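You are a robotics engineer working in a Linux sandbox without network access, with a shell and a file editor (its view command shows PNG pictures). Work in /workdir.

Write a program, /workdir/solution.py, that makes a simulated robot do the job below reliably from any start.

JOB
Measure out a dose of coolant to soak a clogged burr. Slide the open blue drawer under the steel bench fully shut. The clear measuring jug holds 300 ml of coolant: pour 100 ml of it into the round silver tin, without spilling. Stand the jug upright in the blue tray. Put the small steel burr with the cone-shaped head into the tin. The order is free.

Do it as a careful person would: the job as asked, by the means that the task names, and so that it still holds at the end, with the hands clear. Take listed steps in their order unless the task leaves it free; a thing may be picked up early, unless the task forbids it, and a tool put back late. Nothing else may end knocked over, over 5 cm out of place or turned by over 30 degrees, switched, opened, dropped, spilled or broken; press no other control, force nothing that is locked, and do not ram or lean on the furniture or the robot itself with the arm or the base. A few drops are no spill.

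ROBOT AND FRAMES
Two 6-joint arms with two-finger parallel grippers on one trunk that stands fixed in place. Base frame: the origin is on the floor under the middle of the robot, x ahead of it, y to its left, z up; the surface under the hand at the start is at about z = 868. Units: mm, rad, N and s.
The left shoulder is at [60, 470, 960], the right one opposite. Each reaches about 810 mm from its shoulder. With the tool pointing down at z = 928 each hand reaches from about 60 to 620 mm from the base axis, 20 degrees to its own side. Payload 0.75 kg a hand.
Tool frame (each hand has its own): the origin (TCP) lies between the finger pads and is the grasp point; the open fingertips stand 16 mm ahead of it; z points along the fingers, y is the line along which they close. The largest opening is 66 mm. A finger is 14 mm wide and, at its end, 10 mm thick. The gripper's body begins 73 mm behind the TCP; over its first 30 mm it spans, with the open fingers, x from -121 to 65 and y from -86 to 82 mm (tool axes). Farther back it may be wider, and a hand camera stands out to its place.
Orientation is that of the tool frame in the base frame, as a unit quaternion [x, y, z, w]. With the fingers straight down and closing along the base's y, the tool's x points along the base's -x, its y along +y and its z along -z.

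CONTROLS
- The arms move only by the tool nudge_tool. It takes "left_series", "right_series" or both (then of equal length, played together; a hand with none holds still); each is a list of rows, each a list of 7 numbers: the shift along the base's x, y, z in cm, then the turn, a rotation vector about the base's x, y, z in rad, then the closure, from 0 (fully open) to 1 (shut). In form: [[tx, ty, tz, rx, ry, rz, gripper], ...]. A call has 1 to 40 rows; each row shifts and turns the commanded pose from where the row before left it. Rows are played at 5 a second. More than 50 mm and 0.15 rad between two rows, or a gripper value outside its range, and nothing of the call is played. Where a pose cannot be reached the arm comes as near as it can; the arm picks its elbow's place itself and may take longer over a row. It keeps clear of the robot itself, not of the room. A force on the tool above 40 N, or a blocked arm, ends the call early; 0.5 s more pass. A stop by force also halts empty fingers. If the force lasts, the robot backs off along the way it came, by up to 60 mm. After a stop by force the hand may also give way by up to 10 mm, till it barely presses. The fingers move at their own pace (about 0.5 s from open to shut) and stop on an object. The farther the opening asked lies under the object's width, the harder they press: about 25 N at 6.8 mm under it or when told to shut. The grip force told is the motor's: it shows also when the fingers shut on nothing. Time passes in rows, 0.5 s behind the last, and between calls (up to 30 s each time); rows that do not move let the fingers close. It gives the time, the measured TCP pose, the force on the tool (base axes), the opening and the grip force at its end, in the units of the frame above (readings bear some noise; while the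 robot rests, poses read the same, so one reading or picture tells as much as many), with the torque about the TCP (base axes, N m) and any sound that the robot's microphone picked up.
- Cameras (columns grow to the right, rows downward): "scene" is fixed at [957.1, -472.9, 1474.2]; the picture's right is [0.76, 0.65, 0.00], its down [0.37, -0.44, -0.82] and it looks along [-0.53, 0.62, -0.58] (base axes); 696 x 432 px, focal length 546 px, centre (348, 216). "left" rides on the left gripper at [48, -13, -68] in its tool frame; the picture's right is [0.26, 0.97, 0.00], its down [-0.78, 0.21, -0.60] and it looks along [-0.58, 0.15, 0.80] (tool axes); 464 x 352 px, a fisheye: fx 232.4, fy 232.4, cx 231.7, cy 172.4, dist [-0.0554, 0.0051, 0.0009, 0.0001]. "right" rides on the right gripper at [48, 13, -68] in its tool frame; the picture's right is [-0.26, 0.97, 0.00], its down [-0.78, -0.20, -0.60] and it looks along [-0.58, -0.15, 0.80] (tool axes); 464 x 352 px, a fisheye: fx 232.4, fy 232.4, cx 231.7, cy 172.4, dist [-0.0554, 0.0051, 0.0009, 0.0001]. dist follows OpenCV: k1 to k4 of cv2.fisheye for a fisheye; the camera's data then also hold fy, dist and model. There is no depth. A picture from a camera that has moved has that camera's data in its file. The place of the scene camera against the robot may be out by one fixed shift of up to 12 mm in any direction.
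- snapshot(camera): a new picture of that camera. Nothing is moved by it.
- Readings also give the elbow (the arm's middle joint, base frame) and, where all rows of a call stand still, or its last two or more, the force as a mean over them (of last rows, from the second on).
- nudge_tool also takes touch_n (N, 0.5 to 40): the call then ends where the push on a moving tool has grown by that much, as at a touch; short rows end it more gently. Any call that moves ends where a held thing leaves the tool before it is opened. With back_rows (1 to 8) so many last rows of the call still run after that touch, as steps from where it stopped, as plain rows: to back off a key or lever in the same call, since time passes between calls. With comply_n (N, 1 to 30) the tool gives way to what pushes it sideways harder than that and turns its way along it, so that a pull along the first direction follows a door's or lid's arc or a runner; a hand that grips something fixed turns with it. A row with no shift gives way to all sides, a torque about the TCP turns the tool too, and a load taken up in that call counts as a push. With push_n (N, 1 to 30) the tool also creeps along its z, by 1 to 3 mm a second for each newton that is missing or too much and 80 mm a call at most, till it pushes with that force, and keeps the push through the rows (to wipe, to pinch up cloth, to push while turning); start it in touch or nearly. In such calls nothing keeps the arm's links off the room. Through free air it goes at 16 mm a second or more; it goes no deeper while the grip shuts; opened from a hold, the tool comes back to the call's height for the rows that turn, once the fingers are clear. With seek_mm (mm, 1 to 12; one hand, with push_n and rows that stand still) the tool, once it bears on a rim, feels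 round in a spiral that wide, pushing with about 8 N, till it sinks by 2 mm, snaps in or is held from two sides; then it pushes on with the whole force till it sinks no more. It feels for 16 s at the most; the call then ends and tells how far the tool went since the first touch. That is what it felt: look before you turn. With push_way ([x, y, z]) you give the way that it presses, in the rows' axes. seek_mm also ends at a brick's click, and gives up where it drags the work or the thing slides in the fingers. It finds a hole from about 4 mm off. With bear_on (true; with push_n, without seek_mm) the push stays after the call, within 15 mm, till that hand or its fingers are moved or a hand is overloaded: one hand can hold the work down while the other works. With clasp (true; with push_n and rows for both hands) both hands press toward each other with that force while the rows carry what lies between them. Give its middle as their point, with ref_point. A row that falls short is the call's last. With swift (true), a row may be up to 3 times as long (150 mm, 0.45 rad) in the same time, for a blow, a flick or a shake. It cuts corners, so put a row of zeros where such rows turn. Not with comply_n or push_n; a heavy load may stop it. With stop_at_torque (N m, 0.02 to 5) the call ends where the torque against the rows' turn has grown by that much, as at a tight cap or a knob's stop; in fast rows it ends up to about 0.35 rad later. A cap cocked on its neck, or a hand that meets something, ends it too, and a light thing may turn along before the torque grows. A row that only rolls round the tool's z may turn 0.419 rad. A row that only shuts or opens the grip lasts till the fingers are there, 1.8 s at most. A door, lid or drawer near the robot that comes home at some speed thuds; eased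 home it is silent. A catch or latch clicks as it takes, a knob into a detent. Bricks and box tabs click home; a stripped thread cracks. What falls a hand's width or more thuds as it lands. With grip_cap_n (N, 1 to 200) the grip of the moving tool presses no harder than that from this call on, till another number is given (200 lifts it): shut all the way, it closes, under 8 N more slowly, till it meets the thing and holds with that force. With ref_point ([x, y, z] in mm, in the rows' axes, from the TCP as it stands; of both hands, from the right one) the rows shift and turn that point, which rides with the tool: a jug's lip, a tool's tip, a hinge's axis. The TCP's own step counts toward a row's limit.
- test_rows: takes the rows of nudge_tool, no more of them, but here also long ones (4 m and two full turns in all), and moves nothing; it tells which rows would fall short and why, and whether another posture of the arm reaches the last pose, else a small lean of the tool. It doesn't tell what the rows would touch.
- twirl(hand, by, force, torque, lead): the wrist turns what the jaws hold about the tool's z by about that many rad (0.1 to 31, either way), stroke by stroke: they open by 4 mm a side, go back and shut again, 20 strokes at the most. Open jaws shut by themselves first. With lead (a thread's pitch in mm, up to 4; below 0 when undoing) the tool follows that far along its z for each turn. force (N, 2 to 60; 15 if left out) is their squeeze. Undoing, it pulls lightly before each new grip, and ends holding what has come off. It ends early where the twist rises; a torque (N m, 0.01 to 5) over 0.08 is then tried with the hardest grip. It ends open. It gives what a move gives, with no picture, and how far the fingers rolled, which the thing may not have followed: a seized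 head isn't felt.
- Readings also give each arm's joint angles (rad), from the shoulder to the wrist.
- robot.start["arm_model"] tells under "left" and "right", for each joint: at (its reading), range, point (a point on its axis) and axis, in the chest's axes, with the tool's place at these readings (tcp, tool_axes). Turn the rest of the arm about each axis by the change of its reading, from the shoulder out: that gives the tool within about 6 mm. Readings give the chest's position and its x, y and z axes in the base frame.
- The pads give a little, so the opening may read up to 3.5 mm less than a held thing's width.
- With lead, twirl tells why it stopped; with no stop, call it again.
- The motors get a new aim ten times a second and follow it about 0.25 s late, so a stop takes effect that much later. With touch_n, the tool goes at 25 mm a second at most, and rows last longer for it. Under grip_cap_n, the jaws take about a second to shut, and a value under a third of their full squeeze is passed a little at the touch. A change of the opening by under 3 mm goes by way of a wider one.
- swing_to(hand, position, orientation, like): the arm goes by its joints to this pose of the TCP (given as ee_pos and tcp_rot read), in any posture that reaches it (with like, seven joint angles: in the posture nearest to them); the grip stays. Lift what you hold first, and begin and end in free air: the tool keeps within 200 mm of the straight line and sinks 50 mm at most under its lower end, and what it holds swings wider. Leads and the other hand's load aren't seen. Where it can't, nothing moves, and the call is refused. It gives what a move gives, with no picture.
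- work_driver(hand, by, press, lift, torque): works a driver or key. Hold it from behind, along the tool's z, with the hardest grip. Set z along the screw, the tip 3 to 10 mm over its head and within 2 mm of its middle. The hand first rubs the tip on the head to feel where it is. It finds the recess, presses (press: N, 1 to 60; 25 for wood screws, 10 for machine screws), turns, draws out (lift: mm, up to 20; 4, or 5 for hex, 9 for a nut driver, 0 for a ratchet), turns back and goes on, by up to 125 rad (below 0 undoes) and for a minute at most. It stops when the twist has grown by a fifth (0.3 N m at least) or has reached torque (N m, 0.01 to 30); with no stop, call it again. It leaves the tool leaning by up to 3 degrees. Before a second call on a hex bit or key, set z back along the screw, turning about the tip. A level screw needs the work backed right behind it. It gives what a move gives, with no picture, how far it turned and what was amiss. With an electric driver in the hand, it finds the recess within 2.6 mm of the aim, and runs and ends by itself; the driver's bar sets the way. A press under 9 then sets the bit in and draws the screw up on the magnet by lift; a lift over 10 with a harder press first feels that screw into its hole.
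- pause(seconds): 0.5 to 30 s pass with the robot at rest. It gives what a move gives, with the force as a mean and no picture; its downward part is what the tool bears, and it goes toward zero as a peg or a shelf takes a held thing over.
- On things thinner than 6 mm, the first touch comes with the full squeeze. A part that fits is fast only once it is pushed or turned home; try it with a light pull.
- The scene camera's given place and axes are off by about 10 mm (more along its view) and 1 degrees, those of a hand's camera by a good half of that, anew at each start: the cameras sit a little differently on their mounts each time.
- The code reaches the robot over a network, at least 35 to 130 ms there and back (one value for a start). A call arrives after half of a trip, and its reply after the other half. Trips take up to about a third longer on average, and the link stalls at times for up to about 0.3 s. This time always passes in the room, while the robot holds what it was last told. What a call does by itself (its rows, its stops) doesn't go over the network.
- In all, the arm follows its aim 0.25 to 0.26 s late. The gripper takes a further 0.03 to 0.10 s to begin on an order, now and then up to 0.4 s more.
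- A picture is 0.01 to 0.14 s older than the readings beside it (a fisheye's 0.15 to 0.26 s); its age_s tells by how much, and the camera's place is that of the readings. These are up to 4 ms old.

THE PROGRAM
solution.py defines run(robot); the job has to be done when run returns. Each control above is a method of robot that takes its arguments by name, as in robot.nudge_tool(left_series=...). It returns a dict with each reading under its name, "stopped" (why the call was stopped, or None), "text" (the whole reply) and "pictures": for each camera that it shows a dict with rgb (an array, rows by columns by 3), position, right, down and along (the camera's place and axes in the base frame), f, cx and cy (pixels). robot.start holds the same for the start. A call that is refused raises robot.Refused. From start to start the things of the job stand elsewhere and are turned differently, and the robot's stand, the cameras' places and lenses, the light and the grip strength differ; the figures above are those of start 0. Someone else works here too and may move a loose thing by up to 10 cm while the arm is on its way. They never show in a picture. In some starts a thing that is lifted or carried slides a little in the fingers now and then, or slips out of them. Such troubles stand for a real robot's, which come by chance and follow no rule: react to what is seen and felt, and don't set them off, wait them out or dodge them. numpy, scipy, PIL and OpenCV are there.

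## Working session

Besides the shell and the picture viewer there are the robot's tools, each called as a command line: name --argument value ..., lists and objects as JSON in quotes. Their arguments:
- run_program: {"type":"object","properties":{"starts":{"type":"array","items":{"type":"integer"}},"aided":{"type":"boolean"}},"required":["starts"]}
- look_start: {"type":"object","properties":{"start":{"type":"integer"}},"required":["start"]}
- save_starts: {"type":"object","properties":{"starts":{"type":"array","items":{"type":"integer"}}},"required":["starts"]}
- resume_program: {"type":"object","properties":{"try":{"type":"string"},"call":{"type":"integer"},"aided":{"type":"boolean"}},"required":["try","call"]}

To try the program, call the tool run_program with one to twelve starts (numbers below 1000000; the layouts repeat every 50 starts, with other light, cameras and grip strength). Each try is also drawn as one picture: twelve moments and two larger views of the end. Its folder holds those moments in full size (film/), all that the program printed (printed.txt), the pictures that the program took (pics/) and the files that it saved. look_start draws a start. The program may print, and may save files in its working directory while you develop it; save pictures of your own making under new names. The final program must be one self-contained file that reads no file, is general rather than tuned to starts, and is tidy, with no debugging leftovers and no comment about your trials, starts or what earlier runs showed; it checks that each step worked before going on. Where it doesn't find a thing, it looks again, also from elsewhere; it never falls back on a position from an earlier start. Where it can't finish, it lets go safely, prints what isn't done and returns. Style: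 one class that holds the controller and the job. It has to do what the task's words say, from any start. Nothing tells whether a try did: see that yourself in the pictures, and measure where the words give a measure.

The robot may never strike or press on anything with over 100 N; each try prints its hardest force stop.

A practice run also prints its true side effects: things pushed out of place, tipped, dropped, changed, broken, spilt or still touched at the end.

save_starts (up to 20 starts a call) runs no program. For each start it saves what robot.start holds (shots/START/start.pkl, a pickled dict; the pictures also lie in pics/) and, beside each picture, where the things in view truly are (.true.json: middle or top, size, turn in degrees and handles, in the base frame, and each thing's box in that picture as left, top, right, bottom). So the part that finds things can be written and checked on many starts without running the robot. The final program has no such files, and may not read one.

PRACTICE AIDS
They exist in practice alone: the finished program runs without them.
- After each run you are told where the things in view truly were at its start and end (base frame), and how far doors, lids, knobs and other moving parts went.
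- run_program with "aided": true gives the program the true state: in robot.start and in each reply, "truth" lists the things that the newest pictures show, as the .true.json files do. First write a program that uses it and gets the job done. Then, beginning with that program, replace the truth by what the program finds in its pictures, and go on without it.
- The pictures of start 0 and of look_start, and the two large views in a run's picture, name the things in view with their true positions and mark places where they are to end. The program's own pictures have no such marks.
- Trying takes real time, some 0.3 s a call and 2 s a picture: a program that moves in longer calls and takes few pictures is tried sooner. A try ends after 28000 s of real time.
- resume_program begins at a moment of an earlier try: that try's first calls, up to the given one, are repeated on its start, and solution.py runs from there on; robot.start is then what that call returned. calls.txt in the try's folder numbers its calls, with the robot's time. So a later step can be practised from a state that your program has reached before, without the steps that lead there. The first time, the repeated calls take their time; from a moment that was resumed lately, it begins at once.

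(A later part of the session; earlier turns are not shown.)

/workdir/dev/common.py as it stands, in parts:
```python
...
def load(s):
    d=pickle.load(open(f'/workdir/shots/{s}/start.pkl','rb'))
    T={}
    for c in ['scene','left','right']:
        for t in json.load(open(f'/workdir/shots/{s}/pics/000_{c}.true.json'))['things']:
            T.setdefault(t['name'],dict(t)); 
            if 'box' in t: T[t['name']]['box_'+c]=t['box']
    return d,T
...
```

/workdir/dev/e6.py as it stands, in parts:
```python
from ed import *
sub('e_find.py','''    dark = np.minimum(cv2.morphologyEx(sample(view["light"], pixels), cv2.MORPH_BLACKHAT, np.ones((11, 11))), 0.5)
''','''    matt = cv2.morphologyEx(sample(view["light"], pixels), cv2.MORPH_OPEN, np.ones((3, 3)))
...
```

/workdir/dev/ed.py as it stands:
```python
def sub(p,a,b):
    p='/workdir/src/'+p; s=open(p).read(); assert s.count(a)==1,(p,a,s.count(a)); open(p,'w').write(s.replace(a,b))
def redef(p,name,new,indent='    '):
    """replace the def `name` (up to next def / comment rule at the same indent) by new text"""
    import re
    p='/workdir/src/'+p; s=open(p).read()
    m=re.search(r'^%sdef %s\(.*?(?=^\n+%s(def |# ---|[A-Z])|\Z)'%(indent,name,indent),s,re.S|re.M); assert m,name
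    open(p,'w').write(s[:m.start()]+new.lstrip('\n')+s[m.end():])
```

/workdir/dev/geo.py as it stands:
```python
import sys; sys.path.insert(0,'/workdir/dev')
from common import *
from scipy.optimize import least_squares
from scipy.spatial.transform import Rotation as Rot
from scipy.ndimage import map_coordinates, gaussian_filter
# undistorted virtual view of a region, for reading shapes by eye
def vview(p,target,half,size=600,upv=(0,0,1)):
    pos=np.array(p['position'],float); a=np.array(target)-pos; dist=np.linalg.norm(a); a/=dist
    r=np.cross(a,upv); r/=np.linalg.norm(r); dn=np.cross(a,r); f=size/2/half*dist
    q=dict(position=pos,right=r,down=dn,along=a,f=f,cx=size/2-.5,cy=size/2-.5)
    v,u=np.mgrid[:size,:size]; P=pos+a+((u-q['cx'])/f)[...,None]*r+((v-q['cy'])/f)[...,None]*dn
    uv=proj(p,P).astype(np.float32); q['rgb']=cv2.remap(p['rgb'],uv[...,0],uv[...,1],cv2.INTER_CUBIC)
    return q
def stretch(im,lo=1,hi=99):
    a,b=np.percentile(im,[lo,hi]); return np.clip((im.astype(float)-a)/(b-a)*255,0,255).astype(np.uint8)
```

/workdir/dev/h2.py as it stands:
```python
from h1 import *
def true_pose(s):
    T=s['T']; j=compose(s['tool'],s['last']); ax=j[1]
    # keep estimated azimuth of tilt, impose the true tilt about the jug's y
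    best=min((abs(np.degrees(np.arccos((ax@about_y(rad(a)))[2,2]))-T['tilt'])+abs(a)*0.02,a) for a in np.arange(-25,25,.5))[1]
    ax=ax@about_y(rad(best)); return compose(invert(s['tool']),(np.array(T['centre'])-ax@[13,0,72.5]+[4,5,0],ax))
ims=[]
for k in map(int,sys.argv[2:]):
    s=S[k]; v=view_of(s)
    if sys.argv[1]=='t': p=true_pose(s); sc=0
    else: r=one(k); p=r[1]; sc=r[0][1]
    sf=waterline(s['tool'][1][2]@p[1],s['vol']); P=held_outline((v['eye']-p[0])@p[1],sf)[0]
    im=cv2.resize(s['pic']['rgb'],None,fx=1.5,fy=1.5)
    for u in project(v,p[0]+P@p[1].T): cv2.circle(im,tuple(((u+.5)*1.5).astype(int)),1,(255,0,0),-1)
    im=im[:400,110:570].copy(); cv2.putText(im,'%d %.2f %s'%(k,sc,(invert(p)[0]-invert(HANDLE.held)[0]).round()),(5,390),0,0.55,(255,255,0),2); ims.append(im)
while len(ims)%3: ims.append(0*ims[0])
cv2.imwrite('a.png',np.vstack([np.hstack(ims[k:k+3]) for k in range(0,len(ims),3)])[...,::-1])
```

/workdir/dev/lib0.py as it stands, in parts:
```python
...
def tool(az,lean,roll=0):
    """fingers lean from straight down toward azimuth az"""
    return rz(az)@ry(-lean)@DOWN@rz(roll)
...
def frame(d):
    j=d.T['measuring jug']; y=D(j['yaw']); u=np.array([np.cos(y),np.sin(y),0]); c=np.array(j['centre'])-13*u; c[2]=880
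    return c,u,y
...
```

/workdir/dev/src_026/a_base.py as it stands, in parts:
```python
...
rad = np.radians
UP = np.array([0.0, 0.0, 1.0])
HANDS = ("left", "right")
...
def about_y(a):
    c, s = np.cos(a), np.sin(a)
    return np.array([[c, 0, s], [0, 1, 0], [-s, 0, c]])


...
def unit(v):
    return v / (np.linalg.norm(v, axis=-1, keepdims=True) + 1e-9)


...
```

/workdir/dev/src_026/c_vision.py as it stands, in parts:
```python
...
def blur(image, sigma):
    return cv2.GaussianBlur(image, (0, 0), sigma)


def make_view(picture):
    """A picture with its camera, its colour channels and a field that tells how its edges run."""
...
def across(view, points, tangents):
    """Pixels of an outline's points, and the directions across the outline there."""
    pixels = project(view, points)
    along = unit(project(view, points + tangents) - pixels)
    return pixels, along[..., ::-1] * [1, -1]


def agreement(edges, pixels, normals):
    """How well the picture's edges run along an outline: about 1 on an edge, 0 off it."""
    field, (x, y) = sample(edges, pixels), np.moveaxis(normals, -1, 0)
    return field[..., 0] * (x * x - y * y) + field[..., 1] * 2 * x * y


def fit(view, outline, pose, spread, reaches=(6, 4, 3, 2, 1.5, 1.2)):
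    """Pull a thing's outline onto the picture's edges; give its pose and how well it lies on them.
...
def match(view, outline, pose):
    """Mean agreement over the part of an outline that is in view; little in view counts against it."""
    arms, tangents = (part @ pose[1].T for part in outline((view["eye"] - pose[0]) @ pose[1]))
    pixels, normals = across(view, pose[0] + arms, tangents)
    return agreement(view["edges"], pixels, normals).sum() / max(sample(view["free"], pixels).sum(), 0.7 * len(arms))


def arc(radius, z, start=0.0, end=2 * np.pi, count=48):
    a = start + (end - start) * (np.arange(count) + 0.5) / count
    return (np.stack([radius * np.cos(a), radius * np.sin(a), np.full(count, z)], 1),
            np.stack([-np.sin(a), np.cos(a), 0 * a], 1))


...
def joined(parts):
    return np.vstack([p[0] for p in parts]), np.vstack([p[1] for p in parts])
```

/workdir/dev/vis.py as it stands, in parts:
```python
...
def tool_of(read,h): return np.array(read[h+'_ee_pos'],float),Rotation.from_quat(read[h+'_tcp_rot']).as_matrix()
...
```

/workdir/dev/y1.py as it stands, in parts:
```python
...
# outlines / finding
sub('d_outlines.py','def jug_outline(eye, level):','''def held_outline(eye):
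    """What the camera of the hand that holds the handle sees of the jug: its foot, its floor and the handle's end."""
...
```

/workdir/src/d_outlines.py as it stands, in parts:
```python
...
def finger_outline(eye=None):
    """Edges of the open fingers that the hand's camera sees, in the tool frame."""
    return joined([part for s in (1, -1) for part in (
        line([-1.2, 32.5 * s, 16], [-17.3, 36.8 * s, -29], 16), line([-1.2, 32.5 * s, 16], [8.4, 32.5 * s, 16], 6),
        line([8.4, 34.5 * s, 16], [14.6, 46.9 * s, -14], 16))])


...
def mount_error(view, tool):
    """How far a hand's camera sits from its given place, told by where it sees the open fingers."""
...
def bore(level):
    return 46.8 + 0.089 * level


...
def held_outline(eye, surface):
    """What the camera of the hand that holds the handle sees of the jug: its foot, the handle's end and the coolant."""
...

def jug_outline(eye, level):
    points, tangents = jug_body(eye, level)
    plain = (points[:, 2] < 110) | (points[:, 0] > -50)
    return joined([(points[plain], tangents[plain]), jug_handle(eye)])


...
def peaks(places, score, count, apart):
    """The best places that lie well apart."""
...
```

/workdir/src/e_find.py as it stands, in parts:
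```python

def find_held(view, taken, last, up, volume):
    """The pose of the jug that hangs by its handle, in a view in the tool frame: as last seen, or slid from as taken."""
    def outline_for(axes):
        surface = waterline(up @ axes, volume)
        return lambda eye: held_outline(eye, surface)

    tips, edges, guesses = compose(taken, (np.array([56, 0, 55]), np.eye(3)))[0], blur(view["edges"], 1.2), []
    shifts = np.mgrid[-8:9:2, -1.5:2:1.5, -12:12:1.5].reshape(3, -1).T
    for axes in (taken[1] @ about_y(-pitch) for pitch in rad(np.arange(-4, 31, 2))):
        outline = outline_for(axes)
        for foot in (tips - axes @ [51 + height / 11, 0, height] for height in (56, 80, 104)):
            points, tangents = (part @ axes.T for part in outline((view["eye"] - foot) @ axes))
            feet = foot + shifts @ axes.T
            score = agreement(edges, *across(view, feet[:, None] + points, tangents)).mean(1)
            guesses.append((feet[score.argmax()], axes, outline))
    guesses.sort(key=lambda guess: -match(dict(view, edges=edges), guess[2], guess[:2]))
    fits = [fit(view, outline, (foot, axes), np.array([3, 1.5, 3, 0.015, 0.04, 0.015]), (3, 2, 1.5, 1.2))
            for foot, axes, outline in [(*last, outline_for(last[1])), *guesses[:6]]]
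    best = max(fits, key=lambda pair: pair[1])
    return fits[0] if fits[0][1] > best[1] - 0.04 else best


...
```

```bash
cd /workdir/dev; cat > e_tmp.py <<'E'
from ed import *
s=open('/workdir/dev/src_026/d_outlines.py').read(); open('/workdir/src/d_outlines.py','w').write(s)
sub('d_outlines.py','''def jug_outline(eye, level):''','''def wet_outline(up, volume):
    """The held jug's outline together with the edge of so many ml of coolant; up is given in the jug's frame."""
    cells = np.mgrid[-58:59:4, -58:59:4, 4:144:4].reshape(3, -1).T
    cells = cells[np.hypot(cells[:, 0], cells[:, 1]) < bore(cells[:, 2])]
    level, out = np.sort(cells @ up)[int(volume * 1000 / 4 ** 3)], arc(1, 0, count=60)[0]
    z = (level - bore(0) * out @ up) / (up[2] + 0.089 * out @ up)
    points = bore(z)[:, None] * out + np.outer(z, UP)
    return lambda eye: joined([held_outline(eye), (points[z > 3], unit(np.gradient(points, axis=0))[z > 3])])


def jug_outline(eye, level):''')
redef('e_find.py','find_held','''
def fit_held(view, outline, pose):
    return fit(view, outline, pose, np.array([3, 1.5, 3, 0.015, 0.04, 0.015]), (3, 2, 1.5, 1.2))


def held_fits(view, taken, outline_for, pitches, heights):
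    """The best fits of a jug that has pitched by so many degrees about the fingertips, which are so high on its wall."""
    tips, edges, guesses = taken[0] + taken[1] @ [56, 0, 55], blur(view["edges"], 1.2), []
    shifts = np.mgrid[-8:9:2, -1.5:2:1.5, -12:13:1.5].reshape(3, -1).T
    for pitch, height in product(rad(pitches), heights):
        axes = taken[1] @ about_y(-pitch)
        foot, outline = tips - axes @ [51 + height / 11, 0, height], outline_for(axes)
        points, tangents = (part @ axes.T for part in outline((view["eye"] - foot) @ axes))
        feet = foot + shifts @ axes.T
        pose = feet[agreement(edges, *across(view, feet[:, None] + points, tangents)).mean(1).argmax()], axes
        guesses.append((match(dict(view, edges=edges), outline, pose), outline, pose))
    return [fit_held(view, *guess[1:]) for guess in sorted(guesses, key=lambda guess: -guess[0])[:6]]


def find_held(view, taken, last, up, volume):
    """The pose of the jug that hangs by its handle, in a view in the tool frame: as last seen, or slid from as taken.

    Once it has slid so far that its foot is out of view, it is the coolant's surface that shows where it hangs.
    """
    def wet(axes):
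        return wet_outline(up @ axes, volume)

    kept = fit_held(view, held_outline, last)
    near = max(held_fits(view, taken, lambda _: held_outline, range(-4, 31, 2), [57]), key=lambda pair: pair[1])
    far = max(held_fits(view, taken, wet, range(-4, 31, 4), [84, 108]), key=lambda pair: pair[1])
    near = kept if kept[1] > near[1] - 0.04 else near
    return far if far[1] > max(near[1] - 0.05, fit_held(view, wet(near[0][1]), near[0])[1] + 0.05) else near
''',indent='')
E
python e_tmp.py; python h1.py new 1; sed -i 's/sf=waterline(.*P=held_outline(/P=wet_outline(s["tool"][1][2]@p[1],s["vol"])(/; s/@p\[1\],sf)\[0\]/@p[1])[0]/' h2.py; python h2.py f 507 510 513
```

```text
846 0.52s each score pct [0.16, 0.38, 0.51, 0.64] |dz| pct [1.5 3.9 7.8] |dtilt| [0.5 1.1 3.2]
285 024_start36 301 carry sc0.51 err [ 3.  -1.3  4.3  9.2] slid [-1.5  0.7 15.3] t 0
286 024_start36 303 carry sc0.50 err [ 3.4 -2.1  3.6  8.5] slid [-1.1 -0.6 15.3] t 0
374 025_start6 88 take_jug sc0.26 err [ 4.4  5.9 11.   3.9] slid [ 3.6 -1.6 -7.9] t 0
375 025_start6 89 take_jug sc0.27 err [ 4.4  5.9 11.   3.9] slid [ 3.7 -1.6 -8. ] t 0
379 026_start10 143 carry sc0.52 err [ 2.4  3.9 15.2  8.2] slid [ 3.7  0.3 16. ] t 0
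380 026_start10 145 carry sc0.74 err [ 5.1  7.9  1.6 -0.2] slid [ 6.9  0.2 42.2] t 2
381 026_start10 147 carry sc0.74 err [ 5.7  8.2  1.3 -1.2] slid [ 7.3  0.3 42. ] t 3
382 026_start10 149 carry sc0.72 err [ 0.6  6.7  0.3 -0.4] slid [ 8.8  0.2 40.7] t 2
383 026_start10 151 carry sc0.72 err [-0.1  6.6 -0.6 -0.6] slid [ 8.9  0.  40.6] t 2
384 026_start10 153 carry sc0.73 err [-0.4  5.8 -0.5 -0.5] slid [ 8.9  0.2 40.9] t 2
385 026_start10 160 instalments sc0.67 err [-0.5  8.4 -4.1  0.5] slid [ 8.8 -0.3 40.1] t 43
386 026_start10 168 instalments sc0.69 err [-1.4  7.3 -4.4  1.2] slid [ 8.4  0.1 40.1] t 42
387 026_start10 176 instalments sc0.71 err [-1.6  8.2 -3.9  0.5] slid [ 8.2 -0.3 40. ] t 45
388 026_start10 184 instalments sc0.68 err [-1.   7.4 -4.6  0.6] slid [ 7.9  0.3 40.4] t 43
389 026_start10 192 instalments sc0.70 err [-1.1  7.1 -4.3  1.2] slid [ 7.9 -0.1 40.1] t 45
390 026_start10 200 instalments sc0.70 err [-1.8  7.1 -4.9  1.1] slid [ 8.   0.1 40.1] t 47
391 026_start10 208 instalments sc0.62 err [-1.6  7.3 -5.1  0.2] slid [ 8.4 -0.2 40.1] t 50
392 026_start10 216 instalments sc0.61 err [-1.7  7.9 -5.2  0.5] slid [ 8.  -0.  40.4] t 52
393 026_start10 226 instalments sc0.73 err [-0.7  5.1 -6.2 -1.6] slid [10.9 -0.4 46.6] t 59
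394 026_start10 230 carry sc0.40 err [ 0.4  9.4  1.6 -1.7] slid [ 8.  -1.4 49.6] t 22
509 026_start17 156 carry sc0.34 err [ 8.2  7.9 11.6 -0.6] slid [-0.6 -0.5 -7.5] t 1
510 026_start17 160 carry sc0.38 err [12.   4.2 11.7 -2.3] slid [-0.3 -1.7 -9.2] t 4
512 026_start17 164 carry sc0.32 err [11.8  5.   8.1 -1.6] slid [-1.  -1.9 -7. ] t 3
514 026_start17 168 carry sc0.30 err [12.   9.3  1.5 -1.7] slid [ 5.4 -3.  -1.4] t 3
515 026_start17 173 instalments sc0.38 err [12.4  6.7 11.8  1.3] slid [-3.5 -1.5 -9.9] t 44
770 026_start6 129 take_jug sc0.16 err [ 4.5 13.9 -1.9  8. ] slid [  8.1  -1.7 -10.3] t 0
771 026_start6 130 take_jug sc0.16 err [ 4.1 11.5  3.5  4.1] slid [  6.3  -1.5 -11.3] t 0
```

View /workdir/dev/a.png

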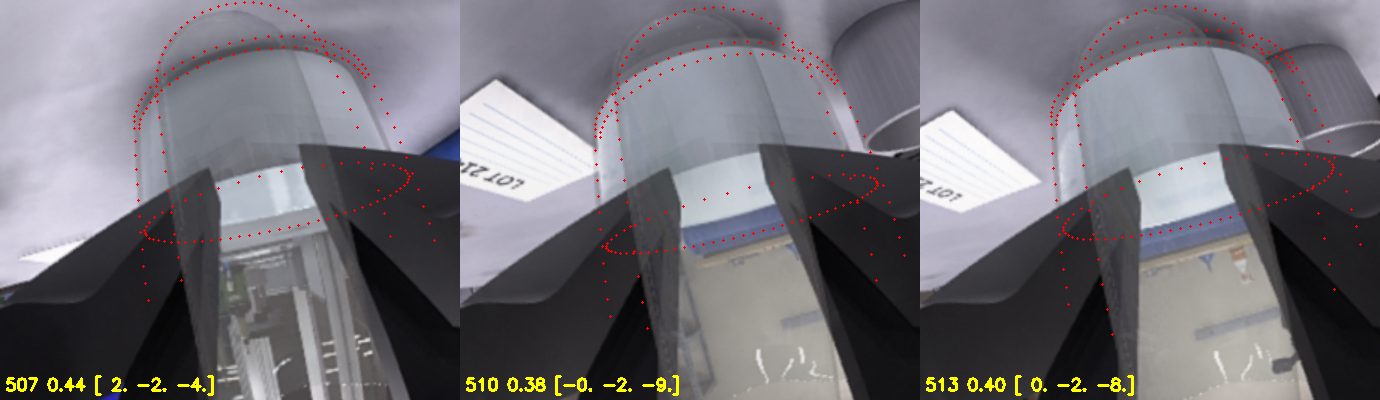

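```bash
cd /workdir/dev; cat > h3.py <<'E'
from vis import *
import glob
for r in sys.argv[1:]:
    L=pickle.load(open('/workdir/runs/%s/log.pkl'%r,'rb'))
    for h in HANDS:
        out=[]
        for e in L:
            if e['cam']==h and e['read'][h+'_grip_width']>65 and len(out)<9:
                err,sc=mount_error(make_view(e['pic']),tool_of(e['read'],h)); out.append('%s%.2f'%(err.round().astype(int),sc))
        print(r,h,'used',L[-1]['mount'][h],' '.join(out))
E
python h3.py 026_start17 026_start10 026_start6 026_start19
```

```text
026_start17 left used [ 3.8  6.1 -3.5] [ 5  6 -3]1.03 [ 5  6 -3]0.92 [ 5  6 -3]1.01 [ 5  5 -3]0.86 [ 6  6 -3]0.98 [ 5  6 -4]0.83 [ 4  6 -3]1.09 [ 5  6 -4]1.05 [ 4  6 -3]0.99
026_start17 right used [-10.2   3.8  24.3] [-5 -1 32]0.96 [-7  8 15]1.13 [-7  8 13]0.92 [-7  7 14]1.14 [-10   4  24]0.84 [-10   4  24]0.92 [-10   4  24]0.92 [-9  4 24]0.87 [-10   4  24]0.91
026_start10 left used [ 2.2 -4.7 -0.7] [ 2 -5  0]1.25 [ 2 -5 -1]1.17 [ 2 -5  0]1.19 [ 2 -6 -1]1.09 [ 3 -6  0]1.18 [ 2 -5 -1]1.06 [ 2 -6 -1]1.09 [ 2 -5  0]1.22 [ 2 -5  0]1.06
026_start10 right used [3.3 3.1 2.6] [4 3 2]1.17 [4 2 2]1.06 [3 2 1]1.01 [3 3 2]1.18 [4 3 2]1.18 [3 2 1]1.07 [3 2 2]1.20 [2 2 2]0.99 [ 4 -4 22]0.86
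026_start6 left used [ -4.1  -7.5 -10. ] [ -3  -8 -10]1.08 [-3 -7 -9]1.05 [ -3  -8 -10]1.09 [ -3  -7 -10]0.99 [ -3  -7 -10]1.06 [ -3  -8 -10]0.94 [ -3  -7 -11]0.94 [ -4  -8 -10]1.08 [ -4  -7 -10]1.06
026_start6 right used [-8.7 -4.3  3.2] [-8 -3  3]0.98 [-7 -3  3]0.89 [-7 -4  2]0.90 [-8 -3  3]1.01 [-8 -3  3]1.01 [-9 -4  3]0.99 [-8 -3  3]1.03 [-8 -3  2]1.00 [-9 -4  1]0.83
026_start19 left used [-3.2 -6.3  0.3] [-3 -7  0]1.12 [-2 -8  0]1.05 [-2 -7  2]1.11 [-2 -8  0]0.94 [-2 -7  1]1.00 [-3 -7 -1]0.89 [-3 -8 -1]1.03 [-4 -7  0]1.05 [-3 -6  0]0.99
026_start19 right used [-4.5  4.7  2.1] [-3  4  2]1.19 [-2  4  2]1.07 [-3  3  1]1.05 [-4  5  2]1.20 [-3  5  2]1.16 [-4  5  2]1.24 [-5  5  3]1.24 [-3  4  2]1.24 [-3  4  2]1.20
```

```bash
cd /workdir/dev; cat ../runs/026_start17/pics/000_right.json; echo; cat > h4.py <<'E'
from vis import *
import glob
from multiprocessing import Pool
cv2.setNumThreads(1)
def mount2(view, tool):
    points, tangents = (part @ tool[1].T for part in finger_outline())
    shifts = np.mgrid[-16:17:2, -16:17:2, -33:34:3].reshape(3, -1).T @ view["axes"]
    score = agreement(blur(view["edges"], 1.5), *across(view, tool[0] + shifts[:, None] + points, tangents)).mean(1)
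    fits=[fit(view, finger_outline, (tool[0] + shift, tool[1]), np.array([8, 8, 8, 0.01, 0.01, 0.01]), (4, 3, 2, 1.5, 1.2)) for shift in peaks(shifts,score,5,6)]
    seen,score=max(fits,key=lambda p:p[1]-np.linalg.norm(p[0][0]-tool[0])/200)
    return view["axes"] @ (tool[0] - seen[0]), score
def job(r):
    L=pickle.load(open(r+'/log.pkl','rb')); res=[]
    for h in HANDS:
        E=[e for e in L if e['cam']==h and e['read'][h+'_grip_width']>65][:10]
        V=[make_view(e['pic']) for e in E]; t=tool_of(E[0]['read'],h)
        V0=make_view(dict(E[0]['pic'],rgb=cv2.imread(r+'/pics/000_%s.png'%h)[...,::-1].copy()))
        V=[V0]+V
        def acc(n,f): return f(dict(V0,edges=np.mean([v['edges'] for v in V[:n]],0)),t)
        ref=acc(99,mount2)[0]
        res.append((r[-11:],h,ref,np.linalg.norm(L[-1]['mount'][h]-ref),[np.linalg.norm(acc(n,mount_error)[0]-ref) for n in (1,2,3)],[np.linalg.norm(acc(n,mount2)[0]-ref) for n in (1,2,3)],[np.linalg.norm(mount2(dict(V0,edges=v['edges']),t)[0]-ref) for v in V[1:6]],acc(1,mount2)[1],acc(3,mount2)[1]))
    return res
if __name__=='__main__':
    with Pool(2) as p: R=sum(p.map(job,sorted(glob.glob('/workdir/runs/02[46]_*'))),[])
    for r in R:
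        if max(r[3],*r[4],*r[5],*r[6])>3.5: print(r[0],r[1],r[2],'used %.1f'%r[3],np.array(r[4]),np.array(r[5]),np.array(r[6]))
    print(len(R),np.median([r[3] for r in R]),np.median([r[5] for r in R],0),min(r[7] for r in R),min(r[8] for r in R))
E
python h4.py
```

```text
{"position": [222.0, -94.9, 1203.5], "right": [0.2557, 0.9667, -0.0102], "down": [0.7796, -0.1999, 0.5934], "along": [0.5717, -0.1598, -0.8048], "f": 232.4, "cx": 231.7, "cy": 172.4, "fy": 232.4, "dist": [-0.0554, 0.0051, 0.0009, 0.0001], "model": "fisheye", "age_s": 0.228}
/024_start4 right [-5.5  4.6  8. ] used 1.4 [12.4 12.4 12.4] [0.4 0.1 0. ] [0.2 0.  0.1 0.1 0.2]
026_start17 right [-6.5  6.4 13.2] used 12.1 [0.1 0.1 0.1] [0.1 0.1 0.1] [0.1 0.  0.9 0.1 0.1]
/026_start4 left [-0.1  5.4  2.6] used 0.4 [13.9 13.9 13.8] [0.1 0.1 0.2] [0.2 0.1 0.1 0.1 1.4]
48 0.9145768639819252 [0.2 0.2 0.1] 0.9203378045099541 0.9292438342313369
```

```bash
cd /workdir; wc -l src/*.py; cat dev/ed.py; cat dev/build.sh
```

```text
  220 src/a_base.py
   38 src/b_shapes.py
  107 src/c_vision.py
  183 src/d_outlines.py
  128 src/e_find.py
   66 src/f_grips.py
  204 src/m_motion.py
  158 src/n_looking.py
  179 src/o_drawer_burr.py
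  375 src/p_jug.py
   38 src/r_job.py
    4 src/z_run.py
 1700 total
def sub(p,a,b):
    p='/workdir/src/'+p; s=open(p).read(); assert s.count(a)==1,(p,a,s.count(a)); open(p,'w').write(s.replace(a,b))
def redef(p,name,new,indent='    '):
    """replace the def `name` (up to next def / comment rule at the same indent) by new text"""
    import re
    p='/workdir/src/'+p; s=open(p).read()
    m=re.search(r'^%sdef %s\(.*?(?=^\n+%s(def |# ---|[A-Z])|\Z)'%(indent,name,indent),s,re.S|re.M); assert m,name
    open(p,'w').write(s[:m.start()]+new.lstrip('\n')+s[m.end():])
#!/bin/sh
# usage: build.sh [dev files...]  -> solution.py
cd /workdir; cat $(ls src/[a-y]_*.py) "$@" > solution.py; python -m py_compile solution.py && wc -l solution.py
```

```bash
cd /workdir; cat src/a_base.py src/b_shapes.py src/c_vision.py
```

```text
"""Shut the drawer, put the burr into the tin, pour 100 ml of coolant, stand the jug in the tray."""
from collections import namedtuple
from itertools import groupby, islice, product

import cv2
import numpy as np
from scipy.spatial.distance import cdist
from scipy.spatial.transform import Rotation

rad = np.radians
UP = np.array([0.0, 0.0, 1.0])
HANDS = ("left", "right")
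OTHER = {"left": "right", "right": "left"}
BENCH = 880.0
DRAWER_TOP = 835
TIN_BORE, TIN_DEPTH = 41.5, 47.7
TRAY_FLOOR = 4.0
FULL, DOSE = 300.0, 100.0
LIFT, OVER = 28.0, 72.0     # how high the jug is carried beside the things, and over them
STRIP = 190.0               # how far from the bench's edge the jug is best kept, short of the things farther back
JUG_WEIGHT = 4.0            # in N, full
PLATE = (175.0, 835.0)      # front edge and top of the plate that the arms stand on


# ---------------------------------------------------------------- rotations

def turn(vector):
    return cv2.Rodrigues(np.asarray(vector, float))[0]


def turn_of(matrix):
    return Rotation.from_matrix(matrix).as_rotvec()


def about_y(a):
    c, s = np.cos(a), np.sin(a)
    return np.array([[c, 0, s], [0, 1, 0], [-s, 0, c]])


def about_z(a):
    c, s = np.cos(a), np.sin(a)
    return np.array([[c, -s, 0], [s, c, 0], [0, 0, 1]])


def heading(a):
    return np.array([np.cos(a), np.sin(a), 0.0])


def bearing(v):
    return np.arctan2(v[1], v[0])


def wrap(a):
    return (a + np.pi) % (2 * np.pi) - np.pi


def unit(v):
    return v / (np.linalg.norm(v, axis=-1, keepdims=True) + 1e-9)


def tool_axes(azimuth, lean, roll=0.0):
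    """Tool frame whose fingers lean from straight down toward an azimuth."""
    return about_z(azimuth) @ about_y(np.pi - lean) @ about_z(roll)


def compose(a, b):
    """The pose b, given in the frame of the pose a, in the base frame. A pose is (position, axes)."""
    return a[0] + a[1] @ b[0], a[1] @ b[1]


def invert(a):
    return -a[0] @ a[1], a[1].T


def shifted(pose, by):
    return pose[0] + by, pose[1]


def blend(a, b, t):
    """The pose at the share t of the way between two poses."""
    return a[0] + (b[0] - a[0]) * t, turn(turn_of(b[1] @ a[1].T) * t) @ a[1]


# ---------------------------------------------------------------- the arms

SHOULDER = {"left": np.array([60.0, 470.0, 960.0]), "right": np.array([60.0, -470.0, 960.0])}
SENSE = {"left": -1, "right": 1}
UPPER_ARM = np.array([59.6, 0.0, 300.0])
FOREARM, HAND = 300.0, 199.8
LOW = rad([-80, -70, 24, -150, 9, -170])        # the working range, inside the joints' own
HIGH = rad([110, 66, 150, 150, 122, 170])
STRETCHED = rad(54)         # the elbow, below which an arm cannot move the jug freely
JAMMING = rad(48)           # the elbow, below which the joints' friction reads as a large force
BURDEN = 12.3               # the most that a shoulder is asked to lift, in N m
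OFFSET_SPREAD = rad([1.3, 1.3, 1.5, 2.5, 1.8, 2.5])
TILT_NOISE = {"tin": rad(2.5), "jug": rad(1.5)}
SLOT = {"left": slice(0, 6), "right": slice(6, 12), "tin": slice(12, 14), "jug": slice(14, 16)}


def chain(hand, q):
    """Joint axes, a point on each of them, and the tool's pose."""
    s = SENSE[hand]
    waist = about_z(s * q[0])
    upper = waist @ about_y(q[1])
    fore = upper @ about_y(q[2])
    rolled = fore @ about_z(s * q[3])
    axes = rolled @ about_y(q[4]) @ about_z(s * q[5])
    elbow = SHOULDER[hand] + upper @ UPPER_ARM
    wrist = elbow + FOREARM * fore[:, 2]
    lines = np.array([s * UP, waist[:, 1], waist[:, 1], s * fore[:, 2], rolled[:, 1], s * axes[:, 2]])
    points = np.array([SHOULDER[hand], SHOULDER[hand], elbow, wrist, wrist, wrist])
    return lines, points, (wrist + HAND * axes[:, 2], axes)


def forward(hand, q):
    return chain(hand, q)[2]


def inverse(hand, pose):
    """Joint angles for a pose, with the elbow up and the wrist bent down; None if there are none."""
    position, axes = pose
    s = SENSE[hand]
    w = position - HAND * axes[:, 2] - SHOULDER[hand]
    upper, kink = np.linalg.norm(UPPER_ARM), np.arctan2(UPPER_ARM[0], UPPER_ARM[2])
    cosine = (w @ w - upper ** 2 - FOREARM ** 2) / (2 * upper * FOREARM)
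    if abs(cosine) > 1:
        return None
    bend, waist = np.arccos(cosine), bearing(w)
    lift = (np.arctan2(np.hypot(w[0], w[1]), w[2]) - kink
            - np.arctan2(FOREARM * np.sin(bend), upper + FOREARM * cosine))
    m = (about_z(waist) @ about_y(lift + bend + kink)).T @ axes
    q = np.array([s * waist, lift, bend + kink, s * np.arctan2(m[1, 2], m[0, 2]),
                  np.arccos(np.clip(m[2, 2], -1, 1)), s * np.arctan2(m[2, 1], -m[2, 0])])
    return q if leeway(q) > 0 else None


def leeway(q):
    """The least angle that any joint has left, a stretched elbow's counting less; -1 for a pose out of reach."""
    if q is None:
        return -1.0
    elbow = np.interp(q[2], [LOW[2], STRETCHED, rad(80), HIGH[2]], [0, 0.08, 0.3, 1.5])
    return min(elbow, *(q - LOW), *(HIGH - q))


def hoisted(hand, q, height):
    """Joint angles with the tool about so much higher and turned as before, shoulder and elbow both lifting it."""
    if q is None:
        return None
    _, points, tool = chain(hand, q)
    lift = np.array([0, 1, 0.4, 0, 0, 0]) * height / (np.linalg.norm(points[3] - points[0]) + 110)
    return inverse(hand, shifted(tool, chain(hand, q - lift)[1][3] - points[3]))


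def stairs(path):
    """A path on which a stretched arm's shoulder and elbow lift together and then lower together, step by step.

    Sliding against each other there, their friction would read as a force that stops the arm.
    """
    def jams(k):
        return min(path[k - 1][2], path[k][2]) < JAMMING and np.prod((path[k] - path[k - 1])[1:3]) <= 0

    steps = [path[0]]
    for jammed, run in groupby(range(1, len(path)), jams):
        run = np.array([steps[-1], *(path[k] for k in run)])
        size = np.max(np.abs(run[-1] - run[0])[1:3] / rad([5, 9]))
        if not jammed or size < 0.3:
            steps += list(run[1:])
            continue
        for share in np.linspace(0, len(run) - 1, int(size) + 2)[1:]:
            end = np.array([np.interp(share, np.arange(len(run)), column) for column in run.T])
            top = (steps[-1] + end) / 2
            top[1:3] = np.minimum(steps[-1], end)[1:3] - rad([0.8, 1.8])
            steps += [top, end]
    return steps


def trace(hand, poses, q):
    """Joint angles along closely spaced poses, or None where the arm cannot follow them smoothly."""
    path = []
    for pose in poses:
        before, q = q, inverse(hand, pose)
        if q is None or np.abs(q - before).max() > 1.2:
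            return None
        path.append(q)
    return path


def joint_line(a, b):
    return list(np.linspace(a, b, int(np.abs(b - a).max() / 0.08) + 2)[1:])


def straight(a, b, step=20.0, twist=0.12):
    count = int(max(np.linalg.norm(b[0] - a[0]) / step, np.linalg.norm(turn_of(b[1] @ a[1].T)) / twist)) + 1
    return [blend(a, b, k / count) for k in range(1, count + 1)]


def wrist_of(tool):
    return tool[0] - HAND * tool[1][:, 2]


def swung(hand, tool, out, waist, yaw):
    """A pose of the tool with the wrist farther out, the arm turned at its waist and the hand about the wrist."""
    arm, axes = wrist_of(tool) - SHOULDER[hand], about_z(waist + yaw) @ tool[1]
    return SHOULDER[hand] + about_z(waist) @ (arm + out * heading(bearing(arm))) + HAND * axes[:, 2], axes


def swing(hand, start, goal, bulge):
    """Poses of the tool, all as high and as tilted as the goal, that swing round from the start's place to it.

    Halfway they stray from the even course by bulge: outward in mm, and at the waist and the wrist in rad.
    """
    def polar(tool):
        arm = wrist_of(tool) - SHOULDER[hand]
        return np.array([np.hypot(arm[0], arm[1]), bearing(arm), wrap(bearing(tool[1][:, 2]) - bearing(arm))])

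    t = np.linspace(1, 0, 100)[:, None]
    poses = [swung(hand, goal, *step) for step in (polar(start) - polar(goal)) * t + 4 * t * (1 - t) * bulge]
    ends = np.array([[position, position + 60 * axes[:, 2]] for position, axes in poses])
    gone = np.r_[0, (np.linalg.norm(np.diff(ends, axis=0), axis=2).max(axis=1) + 1e-6).cumsum()]
    return [poses[k] for k in np.searchsorted(gone, np.linspace(0, gone[-1], int(gone[-1] / 20) + 2))]


# ---------------------------------------------------------------- room to move, reckoned with balls (x, y, z, radius)

FINGER = np.array([[3, 2, 12, 4], [3, 5, 2, 7], [3, 8, -12, 11], [3, 11, -30, 16], [15, 13, -54, 16], [-9, 13, -54, 16]])
GRIPPER = np.array([*([3, y, -94, 32] for y in (-62, -31, 0, 31, 62)), [56, 0, -80, 22], [-85, 0, -118, 42],
                    [0, 0, -140, 45], [0, 0, -185, 45]])
JUG_BALLS = np.array([[0, 0, 40, 52], [0, 0, 100, 60], [-60, 0, 135, 14], [94, 0, 30, 12],
                      *([38 * np.cos(a), 38 * np.sin(a), 11, 11] for a in np.arange(8) * np.pi / 4)])


def placed(balls, pose):
    return np.column_stack([pose[0] + balls[:, :3] @ pose[1].T, balls[:, 3]])


def arm_balls(hand, q, opening):
    _, points, tool = chain(hand, q)
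    finger = FINGER + [0, opening / 2, 0, 0]
    links = np.vstack([np.linspace(points[0], points[2], 5)[2:], np.linspace(points[2], points[3], 6)[1:]])
    return np.vstack([placed(np.vstack([finger, finger * [1, -1, 1, 1], GRIPPER]), tool),
                      np.column_stack([links, np.full(len(links), 45)])])


def gap(balls, *beyond):
    """The least gap between balls and a solid, from how far their middles lie beyond its faces."""
    beyond = np.array(beyond)
    return (np.linalg.norm(np.maximum(beyond, 0), axis=0) + np.minimum(beyond.max(axis=0), 0) - balls[:, 3]).min()


def gap_to(balls, name, pose):
    x, y, z = ((balls[:, :3] - pose[0]) @ pose[1]).T
    if name == "tin":
        return gap(balls, np.hypot(x, y) - 45, z - 50)
    if name == "tray":
        return gap(balls, np.abs(x) - 200, np.abs(y) - 125, z - 40)
    if name == "jug":
        return min(gap(balls, np.hypot(x, y) - 48 - 0.085 * z, z - 145), gap(balls, np.abs(x - 13) - 87, np.abs(y) - 12, z - 145))
    return gap(balls, -x, z)


# ---------------------------------------------------------------- pictures

def blur(image, sigma):
    return cv2.GaussianBlur(image, (0, 0), sigma)


def make_view(picture):
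    """A picture with its camera, its colour channels and a field that tells how its edges run."""
    level = np.log(blur(picture["rgb"].astype(np.float32), 0.7) + 25)
    light = level.mean(axis=2)
    green = blur(level[..., 1] - (level[..., 0] + level[..., 2]) / 2, 0.8)
    slope = sum(cv2.Scharr(c, -1, 1, 0, scale=1 / 32) ** 2 - cv2.Scharr(c, -1, 0, 1, scale=1 / 32) ** 2
                + 2j * cv2.Scharr(c, -1, 1, 0, scale=1 / 32) * cv2.Scharr(c, -1, 0, 1, scale=1 / 32)
                for c in (light, 2.5 * green))
    edges = np.dstack([slope.real, slope.imag]).astype(np.float32)
    edges /= (2 * blur(np.abs(slope).astype(np.float32), 2.0) + 0.006 ** 2)[..., None]
    free = np.ones(light.shape, np.float32)
    if picture.get("model") == "fisheye":
        row, column = np.indices(light.shape)
        free[np.hypot(column - picture["cx"], row - picture["cy"]) > 0.97 * picture["f"]] = 0
    axes = Rotation.from_matrix([picture["right"], picture["down"], picture["along"]]).as_matrix()
    return dict(picture, eye=np.array(picture["position"], float), axes=axes, light=light, green=green,
                edges=edges, free=free)


def project(view, points):
    x, y, z = np.moveaxis((points - view["eye"]) @ view["axes"].T, -1, 0)
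    if view.get("model") == "fisheye":
        r = np.hypot(x, y) + 1e-9
        angle = np.arctan2(r, z)
        scale = angle * np.polyval([*view["dist"][::-1], 1], angle ** 2) / r
    else:
        scale = 1 / np.maximum(z, 1)
    return np.stack([view["f"] * scale * x + view["cx"], view.get("fy", view["f"]) * scale * y + view["cy"]], -1)


def sample(image, pixels):
    """Values of an image at pixel positions; zero outside it."""
    row = np.clip(pixels, -99, 9999).astype(np.float32).reshape(1, -1, 2)
    parts = [cv2.remap(image, row[:, k:k + 30000], None, cv2.INTER_LINEAR) for k in range(0, row.shape[1], 30000)]
    return np.hstack(parts).reshape(pixels.shape[:-1] + image.shape[2:])


def across(view, points, tangents):
    """Pixels of an outline's points, and the directions across the outline there."""
    pixels = project(view, points)
    along = unit(project(view, points + tangents) - pixels)
    return pixels, along[..., ::-1] * [1, -1]


def agreement(edges, pixels, normals):
    """How well the picture's edges run along an outline: about 1 on an edge, 0 off it."""
    field, (x, y) = sample(edges, pixels), np.moveaxis(normals, -1, 0)
    return field[..., 0] * (x * x - y * y) + field[..., 1] * 2 * x * y


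def fit(view, outline, pose, spread, reaches=(6, 4, 3, 2, 1.5, 1.2)):
    """Pull a thing's outline onto the picture's edges; give its pose and how well it lies on them.

    outline(eye) gives points and tangents in the thing's frame; spread tells how far the pose may be
    out along and about the base axes.
    """
    position, axes = pose
    offsets = np.arange(-14, 14.1, 0.5)
    gone = np.zeros(6)
    for reach in reaches:
        arms, tangents = (part @ axes.T for part in outline((view["eye"] - position) @ axes))
        pixels, normals = across(view, position + arms, tangents)
        profile = agreement(view["edges"], pixels[:, None] + offsets[:, None] * normals[:, None], normals[:, None])
        before, here, after = profile[:, :-2], profile[:, 1:-1], profile[:, 2:]
        merit = np.where((here > before) & (here >= after), here, 0) * np.exp(-0.5 * (offsets[1:-1] / reach) ** 2)
        rows, best = np.arange(len(arms)), merit.argmax(axis=1)
        a, b, c = before[rows, best], here[rows, best], after[rows, best]
        miss = offsets[1 + best] + 0.25 * (a - c) / np.minimum(a - 2 * b + c, -1e-6)
        strength = np.clip(merit[rows, best], 0, 1)
        pull = np.stack([((project(view, position + arms + d) - pixels) * normals).sum(1) for d in np.eye(3)], 1)
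        jacobian, step = np.hstack([pull, np.cross(arms, pull)]), np.zeros(6)
        for tolerance in (reach, reach / 2, reach / 3):
            weight = 0.3 * strength / (1 + ((miss - jacobian @ step) / tolerance) ** 2)
            step = np.linalg.solve(jacobian.T * weight @ jacobian + np.diag(spread ** -2.0),
                                   jacobian.T @ (weight * miss) - gone / spread ** 2)
        position, axes, gone = position + step[:3], turn(step[3:]) @ axes, gone + step
    return (position, axes), match(view, outline, (position, axes))


def match(view, outline, pose):
    """Mean agreement over the part of an outline that is in view; little in view counts against it."""
    arms, tangents = (part @ pose[1].T for part in outline((view["eye"] - pose[0]) @ pose[1]))
    pixels, normals = across(view, pose[0] + arms, tangents)
    return agreement(view["edges"], pixels, normals).sum() / max(sample(view["free"], pixels).sum(), 0.7 * len(arms))


def arc(radius, z, start=0.0, end=2 * np.pi, count=48):
    a = start + (end - start) * (np.arange(count) + 0.5) / count
    return (np.stack([radius * np.cos(a), radius * np.sin(a), np.full(count, z)], 1),
            np.stack([-np.sin(a), np.cos(a), 0 * a], 1))


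def line(a, b, count):
    a, b = np.array(a, float), np.array(b, float)
    return a + np.outer((np.arange(count) + 0.5) / count, b - a), np.tile(unit(b - a), (count, 1))


def joined(parts):
    return np.vstack([p[0] for p in parts]), np.vstack([p[1] for p in parts])
```

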